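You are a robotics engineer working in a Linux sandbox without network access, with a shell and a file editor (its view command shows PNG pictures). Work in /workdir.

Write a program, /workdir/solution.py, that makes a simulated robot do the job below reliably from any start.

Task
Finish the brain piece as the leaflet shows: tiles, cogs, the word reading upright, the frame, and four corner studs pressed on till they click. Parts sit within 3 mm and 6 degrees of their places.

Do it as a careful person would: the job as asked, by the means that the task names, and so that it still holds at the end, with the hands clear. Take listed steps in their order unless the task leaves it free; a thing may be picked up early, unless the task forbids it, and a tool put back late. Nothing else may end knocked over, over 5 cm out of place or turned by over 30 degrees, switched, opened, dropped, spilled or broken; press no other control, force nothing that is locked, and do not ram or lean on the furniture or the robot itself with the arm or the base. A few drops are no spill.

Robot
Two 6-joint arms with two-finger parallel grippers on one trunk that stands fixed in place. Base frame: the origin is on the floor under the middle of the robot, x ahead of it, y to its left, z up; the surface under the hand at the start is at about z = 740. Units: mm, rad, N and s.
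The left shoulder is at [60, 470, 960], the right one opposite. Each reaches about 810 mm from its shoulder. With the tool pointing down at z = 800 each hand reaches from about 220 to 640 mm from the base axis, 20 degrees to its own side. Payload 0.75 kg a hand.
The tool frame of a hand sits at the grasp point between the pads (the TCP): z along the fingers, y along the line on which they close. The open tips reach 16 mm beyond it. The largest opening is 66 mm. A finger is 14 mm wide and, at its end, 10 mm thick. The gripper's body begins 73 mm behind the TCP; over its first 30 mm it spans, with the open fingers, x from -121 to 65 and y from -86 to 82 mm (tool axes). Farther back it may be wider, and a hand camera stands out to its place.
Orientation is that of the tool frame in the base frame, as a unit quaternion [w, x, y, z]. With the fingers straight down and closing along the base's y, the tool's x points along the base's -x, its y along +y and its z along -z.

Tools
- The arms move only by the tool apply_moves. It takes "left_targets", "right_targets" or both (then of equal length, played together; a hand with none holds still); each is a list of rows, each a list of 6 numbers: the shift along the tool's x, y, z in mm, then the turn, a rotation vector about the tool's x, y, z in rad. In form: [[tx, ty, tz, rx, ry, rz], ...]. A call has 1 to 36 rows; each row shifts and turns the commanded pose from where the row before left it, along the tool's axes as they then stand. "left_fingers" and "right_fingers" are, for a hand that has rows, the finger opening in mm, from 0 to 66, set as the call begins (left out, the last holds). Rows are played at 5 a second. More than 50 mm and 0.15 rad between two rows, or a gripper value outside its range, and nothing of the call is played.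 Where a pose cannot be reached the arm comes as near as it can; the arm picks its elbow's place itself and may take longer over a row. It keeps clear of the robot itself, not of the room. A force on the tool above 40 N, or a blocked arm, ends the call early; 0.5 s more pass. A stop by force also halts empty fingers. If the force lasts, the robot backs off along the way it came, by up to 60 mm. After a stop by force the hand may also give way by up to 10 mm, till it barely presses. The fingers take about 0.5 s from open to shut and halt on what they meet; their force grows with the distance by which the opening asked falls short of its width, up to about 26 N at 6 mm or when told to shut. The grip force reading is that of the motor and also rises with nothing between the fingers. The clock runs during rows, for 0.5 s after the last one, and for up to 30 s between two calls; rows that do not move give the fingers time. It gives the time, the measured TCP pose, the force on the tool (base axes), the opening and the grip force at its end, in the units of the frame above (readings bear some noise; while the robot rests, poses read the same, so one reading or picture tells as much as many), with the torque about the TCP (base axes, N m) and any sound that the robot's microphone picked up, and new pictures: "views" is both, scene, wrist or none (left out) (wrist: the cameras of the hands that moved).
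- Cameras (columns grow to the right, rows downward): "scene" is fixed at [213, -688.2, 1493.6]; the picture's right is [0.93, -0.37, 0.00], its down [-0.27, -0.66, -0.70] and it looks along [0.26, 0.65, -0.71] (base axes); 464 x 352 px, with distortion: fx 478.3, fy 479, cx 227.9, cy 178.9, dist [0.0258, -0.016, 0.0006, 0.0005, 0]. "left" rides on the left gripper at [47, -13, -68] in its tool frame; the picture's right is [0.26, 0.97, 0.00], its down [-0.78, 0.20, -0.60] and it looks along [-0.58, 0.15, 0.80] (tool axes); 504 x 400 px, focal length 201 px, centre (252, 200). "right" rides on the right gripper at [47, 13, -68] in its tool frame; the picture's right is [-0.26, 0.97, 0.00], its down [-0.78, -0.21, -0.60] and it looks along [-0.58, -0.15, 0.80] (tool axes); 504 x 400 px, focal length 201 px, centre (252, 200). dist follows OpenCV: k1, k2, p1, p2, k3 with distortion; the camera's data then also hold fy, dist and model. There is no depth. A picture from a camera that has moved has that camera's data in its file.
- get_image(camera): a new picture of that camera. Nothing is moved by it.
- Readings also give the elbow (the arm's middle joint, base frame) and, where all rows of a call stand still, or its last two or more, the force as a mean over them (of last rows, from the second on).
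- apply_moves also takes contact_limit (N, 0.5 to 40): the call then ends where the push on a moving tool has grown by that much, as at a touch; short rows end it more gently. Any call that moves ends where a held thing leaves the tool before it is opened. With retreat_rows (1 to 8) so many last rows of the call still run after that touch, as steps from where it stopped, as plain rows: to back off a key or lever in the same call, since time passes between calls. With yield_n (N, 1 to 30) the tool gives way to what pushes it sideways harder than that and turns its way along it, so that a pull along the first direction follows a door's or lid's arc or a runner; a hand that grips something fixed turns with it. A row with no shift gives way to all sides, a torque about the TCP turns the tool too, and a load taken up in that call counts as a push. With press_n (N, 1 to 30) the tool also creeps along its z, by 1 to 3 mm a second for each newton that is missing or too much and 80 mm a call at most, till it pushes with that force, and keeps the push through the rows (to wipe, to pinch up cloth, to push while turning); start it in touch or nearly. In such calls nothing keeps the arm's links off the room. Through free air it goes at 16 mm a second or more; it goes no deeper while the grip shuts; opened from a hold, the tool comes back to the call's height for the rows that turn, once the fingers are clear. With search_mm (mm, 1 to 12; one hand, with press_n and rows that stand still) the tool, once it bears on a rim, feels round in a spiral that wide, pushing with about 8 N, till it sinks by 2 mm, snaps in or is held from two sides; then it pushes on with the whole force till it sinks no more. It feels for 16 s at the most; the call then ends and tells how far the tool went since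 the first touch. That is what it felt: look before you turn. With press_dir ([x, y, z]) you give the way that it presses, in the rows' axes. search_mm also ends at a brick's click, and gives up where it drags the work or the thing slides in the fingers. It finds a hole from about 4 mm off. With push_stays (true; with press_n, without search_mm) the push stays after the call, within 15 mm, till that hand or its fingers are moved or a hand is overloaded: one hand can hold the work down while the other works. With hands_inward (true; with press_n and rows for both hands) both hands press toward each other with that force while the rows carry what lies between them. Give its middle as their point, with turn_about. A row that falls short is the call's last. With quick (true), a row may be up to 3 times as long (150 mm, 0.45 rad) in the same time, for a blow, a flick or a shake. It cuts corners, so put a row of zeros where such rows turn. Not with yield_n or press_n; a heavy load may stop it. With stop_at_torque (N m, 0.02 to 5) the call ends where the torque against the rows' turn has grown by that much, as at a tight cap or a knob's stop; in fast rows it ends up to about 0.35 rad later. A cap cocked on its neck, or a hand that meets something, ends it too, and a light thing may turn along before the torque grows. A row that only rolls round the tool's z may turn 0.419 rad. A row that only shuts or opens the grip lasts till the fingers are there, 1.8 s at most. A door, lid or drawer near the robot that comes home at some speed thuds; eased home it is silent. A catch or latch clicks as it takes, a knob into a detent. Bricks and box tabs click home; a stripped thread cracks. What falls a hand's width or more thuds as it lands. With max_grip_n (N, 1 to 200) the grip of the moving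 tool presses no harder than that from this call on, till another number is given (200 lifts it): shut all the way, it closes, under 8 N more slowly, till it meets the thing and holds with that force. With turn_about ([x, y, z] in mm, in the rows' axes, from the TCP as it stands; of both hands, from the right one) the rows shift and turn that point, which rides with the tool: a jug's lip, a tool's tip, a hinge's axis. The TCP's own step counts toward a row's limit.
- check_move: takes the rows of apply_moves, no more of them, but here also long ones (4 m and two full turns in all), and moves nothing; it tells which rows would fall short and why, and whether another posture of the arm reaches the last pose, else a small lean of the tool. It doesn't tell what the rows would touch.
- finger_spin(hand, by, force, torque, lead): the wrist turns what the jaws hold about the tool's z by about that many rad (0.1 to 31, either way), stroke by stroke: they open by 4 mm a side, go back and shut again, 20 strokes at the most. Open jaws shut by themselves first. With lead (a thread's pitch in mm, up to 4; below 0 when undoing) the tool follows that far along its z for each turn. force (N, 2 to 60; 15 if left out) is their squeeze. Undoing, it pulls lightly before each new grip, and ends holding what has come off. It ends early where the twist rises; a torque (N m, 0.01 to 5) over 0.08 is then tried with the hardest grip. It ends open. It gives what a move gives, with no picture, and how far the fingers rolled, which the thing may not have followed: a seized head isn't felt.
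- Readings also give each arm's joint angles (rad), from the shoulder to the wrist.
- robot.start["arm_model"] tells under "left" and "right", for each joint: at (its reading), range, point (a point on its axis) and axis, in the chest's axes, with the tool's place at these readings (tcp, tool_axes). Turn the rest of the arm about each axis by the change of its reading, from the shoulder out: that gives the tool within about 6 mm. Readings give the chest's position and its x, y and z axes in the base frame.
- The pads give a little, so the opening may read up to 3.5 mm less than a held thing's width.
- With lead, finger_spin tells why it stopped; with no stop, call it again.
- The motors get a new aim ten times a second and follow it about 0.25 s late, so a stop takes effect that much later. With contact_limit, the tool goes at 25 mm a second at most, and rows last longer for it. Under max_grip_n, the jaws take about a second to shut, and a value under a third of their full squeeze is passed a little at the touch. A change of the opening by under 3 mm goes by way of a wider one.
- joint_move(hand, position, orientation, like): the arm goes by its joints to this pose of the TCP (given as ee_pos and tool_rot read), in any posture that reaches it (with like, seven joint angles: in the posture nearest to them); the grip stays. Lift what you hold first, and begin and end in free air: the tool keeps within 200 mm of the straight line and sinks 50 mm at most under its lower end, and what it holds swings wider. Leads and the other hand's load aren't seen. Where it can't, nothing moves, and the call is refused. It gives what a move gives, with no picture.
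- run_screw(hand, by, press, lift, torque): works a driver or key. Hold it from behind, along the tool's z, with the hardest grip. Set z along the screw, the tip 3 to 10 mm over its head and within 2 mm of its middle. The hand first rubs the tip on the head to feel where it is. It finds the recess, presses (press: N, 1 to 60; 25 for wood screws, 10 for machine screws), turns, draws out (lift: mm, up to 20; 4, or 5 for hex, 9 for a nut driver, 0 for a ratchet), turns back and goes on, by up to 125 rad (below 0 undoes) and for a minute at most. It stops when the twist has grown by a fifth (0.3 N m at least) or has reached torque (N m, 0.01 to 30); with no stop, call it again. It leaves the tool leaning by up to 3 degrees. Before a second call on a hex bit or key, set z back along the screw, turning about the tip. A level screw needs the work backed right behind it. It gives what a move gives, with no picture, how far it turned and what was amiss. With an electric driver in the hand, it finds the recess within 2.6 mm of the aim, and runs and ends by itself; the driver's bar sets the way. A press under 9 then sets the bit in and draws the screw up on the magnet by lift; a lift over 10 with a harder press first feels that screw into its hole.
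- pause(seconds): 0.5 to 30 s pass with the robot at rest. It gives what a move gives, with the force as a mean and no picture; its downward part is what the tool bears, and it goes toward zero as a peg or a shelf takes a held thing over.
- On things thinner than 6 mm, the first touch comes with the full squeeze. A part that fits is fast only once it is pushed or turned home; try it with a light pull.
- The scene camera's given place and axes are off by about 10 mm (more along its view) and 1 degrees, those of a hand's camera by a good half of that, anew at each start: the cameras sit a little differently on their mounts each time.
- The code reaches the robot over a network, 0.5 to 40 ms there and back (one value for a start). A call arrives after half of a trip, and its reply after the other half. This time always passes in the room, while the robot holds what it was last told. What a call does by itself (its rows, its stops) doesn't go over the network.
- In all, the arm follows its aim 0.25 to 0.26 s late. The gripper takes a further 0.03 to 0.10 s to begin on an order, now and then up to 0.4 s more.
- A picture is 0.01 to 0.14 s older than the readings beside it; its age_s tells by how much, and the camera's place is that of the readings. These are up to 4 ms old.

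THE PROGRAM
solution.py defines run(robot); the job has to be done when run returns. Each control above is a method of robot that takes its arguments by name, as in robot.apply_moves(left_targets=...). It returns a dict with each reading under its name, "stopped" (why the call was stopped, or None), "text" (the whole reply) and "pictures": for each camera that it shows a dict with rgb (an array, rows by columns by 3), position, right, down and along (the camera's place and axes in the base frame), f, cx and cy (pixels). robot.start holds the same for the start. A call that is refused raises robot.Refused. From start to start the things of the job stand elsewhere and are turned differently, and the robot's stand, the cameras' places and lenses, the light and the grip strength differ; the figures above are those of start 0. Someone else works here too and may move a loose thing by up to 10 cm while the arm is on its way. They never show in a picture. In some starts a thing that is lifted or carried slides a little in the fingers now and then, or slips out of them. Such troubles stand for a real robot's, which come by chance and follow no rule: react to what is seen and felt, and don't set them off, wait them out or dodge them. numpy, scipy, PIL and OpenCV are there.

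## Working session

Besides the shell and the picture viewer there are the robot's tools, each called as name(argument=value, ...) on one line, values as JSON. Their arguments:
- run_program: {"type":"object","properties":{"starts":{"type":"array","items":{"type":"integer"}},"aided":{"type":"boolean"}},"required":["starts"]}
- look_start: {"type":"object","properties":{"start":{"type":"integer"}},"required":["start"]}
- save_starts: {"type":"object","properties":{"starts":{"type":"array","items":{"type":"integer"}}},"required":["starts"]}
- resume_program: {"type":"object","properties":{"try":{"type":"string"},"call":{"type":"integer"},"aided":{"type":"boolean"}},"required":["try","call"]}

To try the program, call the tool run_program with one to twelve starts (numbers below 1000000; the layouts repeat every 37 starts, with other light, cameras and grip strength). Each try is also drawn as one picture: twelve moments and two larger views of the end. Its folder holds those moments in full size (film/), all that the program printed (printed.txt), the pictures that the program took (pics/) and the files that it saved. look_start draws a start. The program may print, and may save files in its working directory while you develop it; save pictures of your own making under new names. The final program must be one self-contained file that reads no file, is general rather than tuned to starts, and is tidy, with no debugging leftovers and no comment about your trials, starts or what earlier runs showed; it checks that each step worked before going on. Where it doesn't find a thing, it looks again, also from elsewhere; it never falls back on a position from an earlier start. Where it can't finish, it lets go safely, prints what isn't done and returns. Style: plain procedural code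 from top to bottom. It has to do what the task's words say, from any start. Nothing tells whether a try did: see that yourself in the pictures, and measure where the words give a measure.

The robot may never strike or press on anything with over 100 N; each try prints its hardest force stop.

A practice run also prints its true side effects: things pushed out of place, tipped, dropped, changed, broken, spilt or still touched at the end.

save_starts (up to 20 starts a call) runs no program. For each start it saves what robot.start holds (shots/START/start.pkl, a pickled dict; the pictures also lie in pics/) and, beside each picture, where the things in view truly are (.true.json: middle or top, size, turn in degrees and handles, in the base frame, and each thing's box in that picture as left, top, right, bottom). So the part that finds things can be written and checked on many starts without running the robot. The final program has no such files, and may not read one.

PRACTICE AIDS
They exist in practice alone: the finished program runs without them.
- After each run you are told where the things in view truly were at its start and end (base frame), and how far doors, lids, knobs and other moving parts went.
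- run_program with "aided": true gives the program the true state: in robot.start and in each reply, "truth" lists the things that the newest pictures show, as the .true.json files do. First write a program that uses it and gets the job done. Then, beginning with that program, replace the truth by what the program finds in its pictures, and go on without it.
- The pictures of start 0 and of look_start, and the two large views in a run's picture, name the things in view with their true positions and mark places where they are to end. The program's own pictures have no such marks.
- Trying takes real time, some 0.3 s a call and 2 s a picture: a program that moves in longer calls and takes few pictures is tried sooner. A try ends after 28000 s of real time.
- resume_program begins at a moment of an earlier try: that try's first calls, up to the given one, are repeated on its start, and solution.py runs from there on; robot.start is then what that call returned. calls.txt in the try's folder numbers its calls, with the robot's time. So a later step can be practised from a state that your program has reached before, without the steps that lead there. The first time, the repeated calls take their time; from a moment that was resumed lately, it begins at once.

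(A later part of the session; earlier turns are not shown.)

run_program(starts=[0,3,9,28,30,15,16,2,7,24,35,19], aided=true)

```text
start 0: the program ran to its end; ended at 1102 s after 744 calls; force stops 0; side effects: none; picture: runs/016_start0/film.png
truly, at the start (base frame, mm): mounted brain panel middle [452.0, -50.0, 764.0], turned -90.0 degrees; teal flower tile middle [419.0, 92.0, 754.0], turned -106.0 degrees; red flower tile middle [669.0, -358.0, 749.0], turned 90.0 degrees; large cog middle [470.0, 154.0, 750.0], turned -178.0 degrees; small cog middle [333.0, -280.0, 750.0], turned -97.0 degrees; word block middle [302.0, 85.0, 747.0], turned -69.0 degrees; teal frame bar middle [460.0, 253.0, 755.0], turned -175.0 degrees; red frame bar middle [557.0, -295.0, 755.0], turned -90.0 degrees; teal frame bar middle [537.0, 362.0, 753.0], turned -164.0 degrees; red frame bar middle [405.0, -208.0, 755.0], turned 0.0 degrees; corner stud middle [324.0, 211.0, 751.0], turned 76.0 degrees; corner stud middle [608.0, 229.0, 754.0], turned -93.0 degrees; corner stud middle [505.0, -355.0, 754.0], turned 163.0 degrees; corner stud middle [432.0, -320.0, 754.0], turned 38.0 degrees; gray project board middle [492.0, -50.0, 743.0], turned -90.0 degrees
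truly, at the end (base frame, mm): mounted brain panel middle [457.0, -53.0, 764.0], turned -90.0 degrees; teal flower tile middle [500.0, -90.0, 761.0], turned -179.0 degrees; red flower tile middle [434.0, -93.0, 761.0], turned -90.0 degrees; small cog middle [453.0, 3.0, 765.0], turned -110.0 degrees; word block middle [400.0, -74.0, 758.0], turned -89.0 degrees; teal frame bar middle [456.0, 35.0, 765.0], turned -180.0 degrees; red frame bar middle [545.0, -52.0, 765.0], turned -89.0 degrees; teal frame bar middle [457.0, -141.0, 765.0], turned -180.0 degrees; red frame bar middle [368.0, -54.0, 765.0], turned 90.0 degrees; corner stud middle [545.0, 36.0, 782.0], turned -110.0 degrees; corner stud middle [370.0, -141.0, 782.0], turned 98.0 degrees

start 3: the program ran to its end; ended at 1524 s after 935 calls; force stops 0; side effects: none; picture: runs/016_start3/film.png
truly, at the start (base frame, mm): mounted brain panel middle [462.0, -8.0, 764.0], turned 164.0 degrees; teal flower tile middle [474.0, 437.0, 754.0], turned 146.0 degrees; red flower tile middle [549.0, -205.0, 754.0], turned 6.0 degrees; large cog middle [363.0, 227.0, 750.0], turned 142.0 degrees; small cog middle [392.0, -171.0, 750.0], turned 123.0 degrees; word block middle [721.0, -243.0, 747.0], turned 132.0 degrees; teal frame bar middle [535.0, 305.0, 755.0], turned -174.0 degrees; red frame bar middle [419.0, -254.0, 755.0], turned -10.0 degrees; teal frame bar middle [477.0, 376.0, 755.0], turned -169.0 degrees; red frame bar middle [615.0, -195.0, 755.0], turned -90.0 degrees; corner stud middle [626.0, 224.0, 754.0], turned 75.0 degrees; corner stud middle [541.0, 483.0, 749.0], turned -165.0 degrees; corner stud middle [298.0, 69.0, 748.0], turned 45.0 degrees; corner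 stud middle [622.0, -57.0, 754.0], turned 127.0 degrees; gray project board middle [492.0, 50.0, 743.0], turned -90.0 degrees
truly, at the end (base frame, mm): mounted brain panel middle [461.0, -11.0, 764.0], turned 165.0 degrees; teal flower tile middle [414.0, -43.0, 761.0], turned 165.0 degrees; large cog middle [519.0, 22.0, 765.0], turned 136.0 degrees; small cog middle [516.0, -21.0, 765.0], turned 123.0 degrees; teal frame bar middle [545.0, -34.0, 765.0], turned 75.0 degrees; red frame bar middle [438.0, -96.0, 765.0], turned -15.0 degrees; teal frame bar middle [376.0, 12.0, 765.0], turned -105.0 degrees; red frame bar middle [483.0, 74.0, 765.0], turned -15.0 degrees; corner stud middle [354.0, -74.0, 782.0], turned 100.0 degrees; corner stud middle [568.0, 52.0, 782.0], turned 143.0 degrees; red t-shirt middle [462.0, -700.0, 742.0]

start 9: the program ran to its end; ended at 1006 s after 663 calls; force stops 0; side effects: none; picture: runs/016_start9/film.png
truly, at the start (base frame, mm): mounted brain panel middle [452.0, 0.0, 764.0], turned -90.0 degrees; teal flower tile middle [461.0, 446.0, 748.0], turned 133.0 degrees; red flower tile middle [340.0, -131.0, 754.0], turned -87.0 degrees; large cog middle [535.0, 144.0, 750.0], turned -155.0 degrees; small cog middle [397.0, -180.0, 750.0], turned -94.0 degrees; word block middle [307.0, 107.0, 748.0], turned -99.0 degrees; teal frame bar middle [489.0, 280.0, 755.0], turned 176.0 degrees; red frame bar middle [529.0, -286.0, 755.0], turned -90.0 degrees; teal frame bar middle [443.0, 369.0, 755.0], turned -168.0 degrees; red frame bar middle [615.0, -245.0, 755.0], turned -90.0 degrees; corner stud middle [605.0, 110.0, 754.0], turned 19.0 degrees; corner stud middle [312.0, 171.0,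 748.0], turned 81.0 degrees; corner stud middle [356.0, -303.0, 754.0], turned 38.0 degrees; corner stud middle [295.0, -218.0, 748.0], turned -144.0 degrees; gray project board middle [492.0, 0.0, 743.0], turned -90.0 degrees
truly, at the end (base frame, mm): mounted brain panel middle [463.0, -10.0, 764.0], turned -90.0 degrees; teal flower tile middle [506.0, -47.0, 761.0], turned -89.0 degrees; red flower tile middle [440.0, -50.0, 761.0], turned -90.0 degrees; small cog middle [458.0, 45.0, 765.0], turned -46.0 degrees; teal frame bar middle [462.0, 78.0, 765.0], turned 1.0 degrees; red frame bar middle [374.0, -11.0, 765.0], turned -90.0 degrees; teal frame bar middle [464.0, -98.0, 765.0], turned 0.0 degrees; red frame bar middle [551.0, -8.0, 765.0], turned -90.0 degrees; corner stud middle [550.0, 79.0, 782.0], turned 6.0 degrees; corner stud middle [376.0, -98.0, 782.0], turned -144.0 degrees

start 28: the program ran to its end; ended at 952 s after 601 calls; force stops 0; side effects: none; picture: runs/016_start28/film.png
truly, at the start (base frame, mm): mounted brain panel middle [452.0, 50.0, 764.0], turned -90.0 degrees; teal flower tile middle [637.0, 303.0, 754.0], turned -46.0 degrees; red flower tile middle [303.0, 46.0, 748.0], turned 158.0 degrees; large cog middle [615.0, 223.0, 750.0], turned 176.0 degrees; small cog middle [358.0, -168.0, 750.0], turned -175.0 degrees; word block middle [593.0, 118.0, 753.0], turned 80.0 degrees; teal frame bar middle [455.0, 260.0, 755.0], turned 169.0 degrees; red frame bar middle [398.0, -243.0, 755.0], turned -176.0 degrees; teal frame bar middle [404.0, 490.0, 749.0], turned -4.0 degrees; red frame bar middle [615.0, -195.0, 755.0], turned -90.0 degrees; corner stud middle [474.0, 386.0, 754.0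], turned 4.0 degrees; corner stud middle [301.0, 215.0, 748.0], turned 80.0 degrees; corner stud middle [573.0, -166.0, 754.0], turned 156.0 degrees; corner stud middle [541.0, -112.0, 754.0], turned 97.0 degrees; gray project board middle [492.0, 50.0, 743.0], turned -90.0 degrees; brain piece leaflet middle [762.0, 50.0, 873.0], turned -90.0 degrees
truly, at the end (base frame, mm): mounted brain panel middle [455.0, 51.0, 764.0], turned -89.0 degrees; teal flower tile middle [499.0, 14.0, 761.0], turned -89.0 degrees; red flower tile middle [432.0, 10.0, 761.0], turned 91.0 degrees; large cog middle [408.0, 97.0, 765.0], turned -166.0 degrees; small cog middle [450.0, 105.0, 765.0], turned -36.0 degrees; word block middle [398.0, 28.0, 758.0], turned -89.0 degrees; teal frame bar middle [453.0, 139.0, 765.0], turned 1.0 degrees; red frame bar middle [367.0, 49.0, 765.0], turned -89.0 degrees; teal frame bar middle [456.0, -38.0, 765.0], turned 1.0 degrees; red frame bar middle [542.0, 52.0, 765.0], turned -89.0 degrees; corner stud middle [544.0, -36.0, 782.0], turned 95.0 degrees; corner stud middle [366.0, 137.0, 782.0], turned 106.0 degrees; corner stud middle [368.0, -39.0, 782.0], turned -172.0 degrees; corner stud middle [542.0, 140.0, 782.0], turned 145.0 degrees; red t-shirt middle [462.0, -700.0, 742.0]

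start 30: the program ran to its end; ended at 1239 s after 642 calls; force stops 0; side effects: none; picture: runs/016_start30/film.png
truly, at the start (base frame, mm): mounted brain panel middle [360.0, -69.0, 764.0], turned -4.0 degrees; teal flower tile middle [347.0, 110.0, 754.0], turned -13.0 degrees; red flower tile middle [576.0, -141.0, 754.0], turned -136.0 degrees; large cog middle [502.0, 258.0, 750.0], turned 155.0 degrees; small cog middle [381.0, -395.0, 750.0], turned 174.0 degrees; word block middle [519.0, -6.0, 753.0], turned 74.0 degrees; teal frame bar middle [506.0, 168.0, 755.0], turned -1.0 degrees; red frame bar middle [526.0, -446.0, 755.0], turned 145.0 degrees; teal frame bar middle [359.0, 300.0, 754.0], turned 162.0 degrees; red frame bar middle [620.0, -355.0, 753.0], turned -180.0 degrees; corner stud middle [247.0, 140.0, 748.0], turned 28.0 degrees; corner stud middle [562.0, 38.0, 754.0], turned -20.0 degrees; corner stud middle [565.0, -76.0, 754.0], turned 177.0 degrees; corner stud middle [356.0, -323.0, 754.0], turned -106.0 degrees; gray project board middle [428.0, -99.0, 743.0], turned -92.0 degrees; brain piece leaflet middle [712.0, -100.0, 873.0], turned -90.0 degrees
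truly, at the end (base frame, mm): mounted brain panel middle [358.0, -70.0, 764.0], turned -4.0 degrees; teal flower tile middle [399.0, -30.0, 761.0], turned -96.0 degrees; red flower tile middle [397.0, -96.0, 761.0], turned -94.0 degrees; large cog middle [308.0, -113.0, 765.0], turned 117.0 degrees; small cog middle [304.0, -70.0, 765.0], turned -140.0 degrees; word block middle [376.0, -129.0, 758.0], turned -4.0 degrees; teal frame bar middle [270.0, -64.0, 765.0], turned -94.0 degrees; red frame bar middle [365.0, 18.0, 765.0], turned 176.0 degrees; teal frame bar middle [446.0, -76.0, 765.0], turned -95.0 degrees; red frame bar middle [352.0, -158.0, 765.0], turned 176.0 degrees; corner stud middle [249.0, 120.0, 749.0], turned 159.0 degrees; corner stud middle [562.0, 38.0, 754.0], turned -20.0 degrees; corner stud middle [565.0, -76.0, 754.0], turned 177.0 degrees; corner stud middle [264.0, -151.0, 782.0], turned -81.0 degrees; gray project board middle [428.0, -99.0, 743.0], turned -92.0 degrees
Not done: stud
Not done: stud
Not done: stud

start 15: the program ran to its end; ended at 1123 s after 679 calls; force stops 0; side effects: none; picture: runs/016_start15/film.png
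truly, at the start (base frame, mm): mounted brain panel middle [502.0, 0.0, 764.0], turned -90.0 degrees; teal flower tile middle [343.0, 2.0, 748.0], turned 100.0 degrees; red flower tile middle [548.0, -190.0, 754.0], turned -90.0 degrees; large cog middle [569.0, 216.0, 750.0], turned 171.0 degrees; small cog middle [377.0, -256.0, 749.0], turned 113.0 degrees; word block middle [722.0, -323.0, 751.0], turned 26.0 degrees; teal frame bar middle [470.0, 288.0, 755.0], turned -172.0 degrees; red frame bar middle [607.0, -245.0, 755.0], turned -90.0 degrees; teal frame bar middle [524.0, 445.0, 752.0], turned 149.0 degrees; red frame bar middle [665.0, -245.0, 755.0], turned -90.0 degrees; corner stud middle [644.0, 97.0, 754.0], turned 76.0 degrees; corner stud middle [628.0, -83.0, 754.0], turned -119.0 degrees; corner stud middle [440.0, -260.0, 754.0], turned -52.0 degrees; corner stud middle [383.0, -142.0, 754.0], turned 146.0 degrees; gray project board middle [542.0, 0.0, 743.0], turned -90.0 degrees
truly, at the end (base frame, mm): mounted brain panel middle [508.0, 1.0, 764.0], turned -91.0 degrees; teal flower tile middle [550.0, -38.0, 761.0], turned -1.0 degrees; red flower tile middle [484.0, -40.0, 761.0], turned 0.0 degrees; large cog middle [461.0, 48.0, 765.0], turned 151.0 degrees; small cog middle [505.0, 55.0, 765.0], turned -11.0 degrees; word block middle [451.0, -21.0, 758.0], turned -91.0 degrees; teal frame bar middle [509.0, 89.0, 765.0], turned 179.0 degrees; red frame bar middle [420.0, 2.0, 765.0], turned -91.0 degrees; teal frame bar middle [506.0, -87.0, 765.0], turned -1.0 degrees; red frame bar middle [596.0, 0.0, 765.0], turned 89.0 degrees; corner stud middle [421.0, 90.0, 782.0], turned -59.0 degrees; corner stud middle [419.0, -86.0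, 782.0], turned 150.0 degrees; corner stud middle [595.0, -88.0, 782.0], turned -141.0 degrees; corner stud middle [597.0, 88.0, 782.0], turned 175.0 degrees
The right arm was stopped: stopped in row 5 (right hand): the held thing left the tool; the commanded pose is now the measured one

start 16: the program ran to its end; ended at 953 s after 628 calls; force stops 0; side effects: none; picture: runs/016_start16/film.png
truly, at the start (base frame, mm): mounted brain panel middle [414.0, 25.0, 764.0], turned -178.0 degrees; teal flower tile middle [602.0, 176.0, 754.0], turned -120.0 degrees; red flower tile middle [340.0, -192.0, 754.0], turned 21.0 degrees; large cog middle [538.0, 385.0, 744.0], turned 82.0 degrees; small cog middle [479.0, -376.0, 750.0], turned -148.0 degrees; word block middle [630.0, 18.0, 753.0], turned 71.0 degrees; teal frame bar middle [472.0, 245.0, 755.0], turned 0.0 degrees; red frame bar middle [557.0, -295.0, 755.0], turned -90.0 degrees; teal frame bar middle [472.0, 300.0, 755.0], turned 0.0 degrees; red frame bar middle [615.0, -295.0, 755.0], turned -90.0 degrees; corner stud middle [565.0, 78.0, 754.0], turned 19.0 degrees; corner stud middle [318.0, 223.0, 748.0], turned 124.0 degrees; corner stud middle [390.0, -323.0, 754.0], turned -179.0 degrees; corner stud middle [303.0, -129.0, 748.0], turned 109.0 degrees; gray project board middle [492.0, -50.0, 743.0], turned -90.0 degrees; brain piece leaflet middle [762.0, -50.0, 873.0], turned -90.0 degrees
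truly, at the end (base frame, mm): mounted brain panel middle [413.0, 27.0, 764.0], turned -178.0 degrees; teal flower tile middle [378.0, -17.0, 761.0], turned -178.0 degrees; red flower tile middle [372.0, 48.0, 761.0], turned 92.0 degrees; large cog middle [459.0, 76.0, 765.0], turned 45.0 degrees; small cog middle [468.0, 33.0, 765.0], turned -126.0 degrees; word block middle [389.0, 84.0, 758.0], turned -177.0 degrees; teal frame bar middle [502.0, 30.0, 765.0], turned -87.0 degrees; red frame bar middle [409.0, 115.0, 765.0], turned -177.0 degrees; teal frame bar middle [326.0, 23.0, 765.0], turned -87.0 degrees; red frame bar middle [418.0, -62.0, 765.0], turned -178.0 degrees; corner stud middle [498.0, 118.0, 782.0], turned 22.0 degrees; corner stud middle [322.0, 111.0, 782.0], turned 23.0 degrees; corner stud middle [329.0, -65.0, 782.0], turned -147.0 degrees; corner stud middle [505.0, -57.0, 782.0], turned 96.0 degrees

start 2: the program ran to its end; ended at 812 s after 527 calls; force stops 0; side effects: none; picture: runs/016_start2/film.png
truly, at the start (base frame, mm): mounted brain panel middle [452.0, 50.0, 764.0], turned -90.0 degrees; teal flower tile middle [450.0, 225.0, 754.0], turned -161.0 degrees; red flower tile middle [299.0, -137.0, 748.0], turned -42.0 degrees; large cog middle [536.0, 275.0, 750.0], turned 44.0 degrees; small cog middle [362.0, -200.0, 750.0], turned -76.0 degrees; word block middle [613.0, 14.0, 753.0], turned 31.0 degrees; teal frame bar middle [304.0, 201.0, 749.0], turned -88.0 degrees; red frame bar middle [544.0, -182.0, 755.0], turned -90.0 degrees; teal frame bar middle [489.0, 398.0, 755.0], turned 0.0 degrees; red frame bar middle [662.0, -271.0, 754.0], turned -116.0 degrees; corner stud middle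 [438.0, 284.0, 754.0], turned 49.0 degrees; corner stud middle [621.0, 340.0, 754.0], turned -7.0 degrees; corner stud middle [450.0, -177.0, 754.0], turned -20.0 degrees; corner stud middle [504.0, -119.0, 754.0], turned 127.0 degrees; gray project board middle [492.0, 50.0, 743.0], turned -90.0 degrees
truly, at the end (base frame, mm): mounted brain panel middle [459.0, 52.0, 764.0], turned -89.0 degrees; teal flower tile middle [502.0, 15.0, 761.0], turned 1.0 degrees; red flower tile middle [436.0, 11.0, 761.0], turned 1.0 degrees; large cog middle [411.0, 98.0, 765.0], turned 34.0 degrees; small cog middle [454.0, 107.0, 765.0], turned 75.0 degrees; word block middle [402.0, 30.0, 758.0], turned -89.0 degrees; teal frame bar middle [457.0, 141.0, 765.0], turned -179.0 degrees; red frame bar middle [371.0, 51.0, 765.0], turned -89.0 degrees; teal frame bar middle [460.0, -36.0, 765.0], turned 1.0 degrees; red frame bar middle [547.0, 53.0, 765.0], turned -89.0 degrees; corner stud middle [370.0, 139.0, 782.0], turned 34.0 degrees; corner stud middle [546.0, 141.0, 782.0], turned -64.0 degrees; corner stud middle [548.0, -35.0, 782.0], turned -4.0 degrees; corner stud middle [372.0, -37.0, 782.0], turned 128.0 degrees; red t-shirt middle [462.0, -700.0, 742.0]

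start 7: the program ran to its end; ended at 1045 s after 685 calls; force stops 0; side effects: none; picture: runs/016_start7/film.png
truly, at the start (base frame, mm): mounted brain panel middle [459.0, -57.0, 764.0], turned 77.0 degrees; teal flower tile middle [302.0, 80.0, 748.0], turned 58.0 degrees; red flower tile middle [297.0, -257.0, 748.0], turned 113.0 degrees; large cog middle [574.0, 109.0, 750.0], turned 153.0 degrees; small cog middle [345.0, -309.0, 750.0], turned 103.0 degrees; word block middle [608.0, -82.0, 753.0], turned 81.0 degrees; teal frame bar middle [401.0, 360.0, 749.0], turned 1.0 degrees; red frame bar middle [557.0, -295.0, 755.0], turned -90.0 degrees; teal frame bar middle [414.0, 252.0, 755.0], turned -14.0 degrees; red frame bar middle [615.0, -295.0, 755.0], turned -90.0 degrees; corner stud middle [381.0, 90.0, 754.0], turned 29.0 degrees; corner stud middle [612.0, -21.0, 754.0], turned 66.0 degrees; corner stud middle [417.0, -306.0, 754.0], turned 88.0 degrees; corner stud middle [373.0, -228.0, 754.0], turned -124.0 degrees; gray project board middle [492.0, -50.0, 743.0], turned -90.0 degrees
truly, at the end (base frame, mm): mounted brain panel middle [455.0, -58.0, 764.0], turned 76.0 degrees; teal flower tile middle [423.0, -12.0, 761.0], turned 76.0 degrees; red flower tile middle [488.0, -24.0, 761.0], turned 167.0 degrees; large cog middle [489.0, -115.0, 765.0], turned 96.0 degrees; small cog middle [447.0, -113.0, 765.0], turned 118.0 degrees; word block middle [517.0, -50.0, 758.0], turned 77.0 degrees; teal frame bar middle [477.0, 28.0, 765.0], turned -14.0 degrees; red frame bar middle [541.0, -79.0, 765.0], turned -104.0 degrees; teal frame bar middle [434.0, -144.0, 765.0], turned 166.0 degrees; red frame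 bar middle [369.0, -38.0, 765.0], turned -104.0 degrees; corner stud middle [390.0, 48.0, 782.0], turned -2.0 degrees; corner stud middle [561.0, 6.0, 782.0], turned 67.0 degrees; corner stud middle [349.0, -123.0, 782.0], turned 105.0 degrees; corner stud middle [520.0, -165.0, 782.0], turned -109.0 degrees

start 24: the program ran to its end; ended at 1248 s after 729 calls; force stops 0; side effects: none; picture: runs/016_start24/film.png
truly, at the start (base frame, mm): mounted brain panel middle [463.0, 90.0, 764.0], turned -179.0 degrees; teal flower tile middle [513.0, 326.0, 754.0], turned -167.0 degrees; red flower tile middle [303.0, -242.0, 748.0], turned -106.0 degrees; large cog middle [481.0, 250.0, 750.0], turned 149.0 degrees; small cog middle [505.0, -225.0, 750.0], turned 103.0 degrees; word block middle [608.0, -36.0, 753.0], turned 157.0 degrees; teal frame bar middle [624.0, 146.0, 755.0], turned -96.0 degrees; red frame bar middle [557.0, -195.0, 755.0], turned -90.0 degrees; teal frame bar middle [386.0, 383.0, 755.0], turned -84.0 degrees; red frame bar middle [698.0, -210.0, 753.0], turned -7.0 degrees; corner stud middle [603.0, 463.0, 748.0], turned 173.0 degrees; corner stud middle [480.0, 447.0, 751.0], turned 123.0 degrees; corner stud middle [300.0, -62.0, 748.0], turned 128.0 degrees; corner stud middle [311.0, 18.0, 748.0], turned -92.0 degrees; gray project board middle [492.0, 50.0, 743.0], turned -90.0 degrees
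truly, at the end (base frame, mm): mounted brain panel middle [466.0, 87.0, 764.0], turned -179.0 degrees; teal flower tile middle [430.0, 44.0, 761.0], turned 91.0 degrees; red flower tile middle [426.0, 110.0, 761.0], turned 91.0 degrees; large cog middle [513.0, 135.0, 765.0], turned 135.0 degrees; small cog middle [521.0, 92.0, 765.0], turned -148.0 degrees; word block middle [444.0, 145.0, 758.0], turned -179.0 degrees; teal frame bar middle [554.0, 88.0, 765.0], turned -89.0 degrees; red frame bar middle [466.0, 176.0, 765.0], turned 1.0 degrees; teal frame bar middle [378.0, 87.0, 765.0], turned -89.0 degrees; red frame bar middle [468.0, 0.0, 765.0], turned 1.0 degrees; corner stud middle [379.0, -2.0, 782.0], turned -170.0 degrees; corner stud middle [553.0, 176.0, 782.0], turned 169.0 degrees; corner stud middle [377.0, 174.0, 782.0], turned 144.0 degrees; corner stud middle [555.0, 1.0, 782.0], turned -92.0 degrees; red t-shirt middle [462.0, -700.0, 742.0]
The left arm was stopped: stopped in row 6 (left hand): the held thing left the tool; the commanded pose is now the measured one

start 35: the program ran to its end; ended at 30 s after 12 calls; force stops 0; side effects: none; picture: runs/016_start35/film.png
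truly, at the start (base frame, mm): mounted brain panel middle [444.0, -133.0, 764.0], turned 175.0 degrees; teal flower tile middle [379.0, 232.0, 754.0], turned -118.0 degrees; red flower tile middle [370.0, -406.0, 754.0], turned 95.0 degrees; large cog middle [452.0, 297.0, 749.0], turned 85.0 degrees; small cog middle [607.0, 5.0, 750.0], turned -155.0 degrees; word block middle [446.0, -290.0, 753.0], turned 161.0 degrees; teal frame bar middle [540.0, 176.0, 755.0], turned 16.0 degrees; red frame bar middle [537.0, -421.0, 755.0], turned 108.0 degrees; teal frame bar middle [302.0, 4.0, 749.0], turned -92.0 degrees; red frame bar middle [615.0, -345.0, 755.0], turned -90.0 degrees; corner stud middle [407.0, 168.0, 754.0], turned -173.0 degrees; corner stud middle [344.0, 118.0, 754.0], turned 22.0 degrees; corner stud middle [602.0, -222.0, 754.0], turned -1.0 degrees; corner stud middle [421.0, -429.0, 754.0], turned -42.0 degrees; gray project board middle [492.0, -100.0, 743.0], turned -90.0 degrees
truly, at the end (base frame, mm): mounted brain panel middle [444.0, -133.0, 764.0], turned 175.0 degrees; teal flower tile middle [379.0, 232.0, 754.0], turned -118.0 degrees; red flower tile middle [370.0, -406.0, 754.0], turned 95.0 degrees; large cog middle [452.0, 297.0, 749.0], turned 85.0 degrees; small cog middle [607.0, 5.0, 750.0], turned -155.0 degrees; word block middle [446.0, -290.0, 753.0], turned 161.0 degrees; teal frame bar middle [540.0, 176.0, 755.0], turned 16.0 degrees; red frame bar middle [537.0, -421.0, 755.0], turned 108.0 degrees; teal frame bar middle [302.0, 4.0, 749.0], turned -92.0 degrees; red frame bar middle [615.0, -345.0, 755.0], turned -90.0 degrees; corner stud middle [407.0, 168.0, 754.0], turned -173.0 degrees; corner stud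 middle [344.0, 118.0, 754.0], turned 22.0 degrees; corner stud middle [602.0, -222.0, 754.0], turned -1.0 degrees; corner stud middle [421.0, -429.0, 754.0], turned -42.0 degrees; gray project board middle [492.0, -100.0, 743.0], turned -90.0 degrees
Not done: red tile
Not done: teal tile
Not done: small cog
Not done: large cog
Not done: word
Not done: teal bar
Not done: teal bar
Not done: red bar
Not done: red bar
Not done: stud
Not done: stud
Not done: stud
Not done: stud

start 19: the program ran to its end; ended at 1053 s after 711 calls; force stops 0; side effects: none; picture: runs/016_start19/film.png
truly, at the start (base frame, mm): mounted brain panel middle [502.0, -50.0, 764.0], turned -90.0 degrees; teal flower tile middle [351.0, 144.0, 748.0], turned 58.0 degrees; red flower tile middle [454.0, -197.0, 754.0], turned 50.0 degrees; large cog middle [574.0, 129.0, 750.0], turned 83.0 degrees; small cog middle [380.0, -223.0, 750.0], turned 98.0 degrees; word block middle [470.0, 114.0, 753.0], turned -123.0 degrees; teal frame bar middle [522.0, 245.0, 755.0], turned 0.0 degrees; red frame bar middle [589.0, -373.0, 755.0], turned -97.0 degrees; teal frame bar middle [568.0, 301.0, 755.0], turned -171.0 degrees; red frame bar middle [726.0, -363.0, 754.0], turned -26.0 degrees; corner stud middle [681.0, 201.0, 754.0], turned 156.0 degrees; corner stud middle [385.0, 82.0, 754.0], turned -131.0 degrees; corner stud middle [367.0, -328.0, 748.0], turned -68.0 degrees; corner stud middle [488.0, -314.0, 754.0], turned 118.0 degrees; gray project board middle [542.0, -50.0, 743.0], turned -90.0 degrees
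truly, at the end (base frame, mm): mounted brain panel middle [507.0, -52.0, 764.0], turned -90.0 degrees; teal flower tile middle [549.0, -90.0, 761.0], turned 0.0 degrees; red flower tile middle [483.0, -92.0, 761.0], turned 0.0 degrees; large cog middle [460.0, -4.0, 765.0], turned 85.0 degrees; small cog middle [503.0, 3.0, 765.0], turned -26.0 degrees; word block middle [449.0, -73.0, 758.0], turned -90.0 degrees; teal frame bar middle [507.0, 37.0, 765.0], turned 0.0 degrees; red frame bar middle [418.0, -52.0, 765.0], turned -90.0 degrees; teal frame bar middle [506.0, -140.0, 765.0], turned 0.0 degrees; red frame bar middle [595.0, -52.0, 765.0], turned 90.0 degrees; corner stud middle [595.0, 36.0, 782.0], turned 141.0 degrees; corner stud middle [419.0, 36.0, 782.0], turned 169.0 degrees; corner stud middle [594.0, -140.0, 782.0], turned -37.0 degrees; corner stud middle [418.0, -140.0, 782.0], turned 149.0 degrees
```

```bash
cd /workdir; ls; ls src dev; wc -l src/*.py; ls runs | tail -30
```

```text
__pycache__
dev
pics
runs
shots
solution.py
src
start0
dev:
G.pkl
__pycache__
a.png
an1.py
an2.py
an3.py
an4.py
b.png
ba.py
base.py
build.sh
c.png
c1.py
c2.py
c3.py
c4.py
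c5.py
core.py
cover.py
d1.py
e1.py
e2.py
final.py
fing.py
fing2.py
j10.py
j11.py
j12.py
j13.py
j14.py
j15.py
j16.py
j2.py
j3.py
j4.py
j5.py
j6.py
j7.py
j8.py
j9.py
jl.py
k1.py
k2.py
kin.py
lay0.png
lay1.png
lg.py
lines.pkl
m_scene0.png
m_scene1.png
m_scene2.png
mem.txt
mont.py
only.py
p1.py
p1a.txt
p1b.txt
p2.py
p3.py
panelfit.py
plot.py
plotlay.py
r1.py
r2.py
rect0.py
res.py
show.py
sn.py
src_v1
st1.py
st2.py
sub.py
t1.py
t2.py
t3.py
tracked.pkl
tracked2.pkl
trk0.py
truth0.pkl
truth_tab.py
truth_tab.txt
v_left.png
v_right.png
v_scene.png
wrap.py
x1.py
x2.py
x3.py
x4.py
x5.py
x6.py
x7.py
zoom.py

src:
10_geometry.py
20_arm.py
30_shapes.py
35_parts.py
40_fit.py
50_calib.py
55_survey.py
60_detect.py
65_recognise.py
70_plan.py
75_hand.py
90_main.py
   95 src/10_geometry.py
  278 src/20_arm.py
  122 src/30_shapes.py
   90 src/35_parts.py
  220 src/40_fit.py
  135 src/50_calib.py
   47 src/55_survey.py
  161 src/60_detect.py
   97 src/65_recognise.py
  231 src/70_plan.py
  331 src/75_hand.py
  112 src/90_main.py
 1919 total
006_start28
006_start3
006_start9
007_start12
008_start12
009_start12
010_start5
011_start12
011_start5
012_start12
012_start5
013_start12
013_start5
014_start12
015_start1
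015_start12
015_start2
015_start5
016_start0
016_start15
016_start16
016_start19
016_start2
016_start24
016_start28
016_start3
016_start30
016_start35
016_start7
016_start9
```

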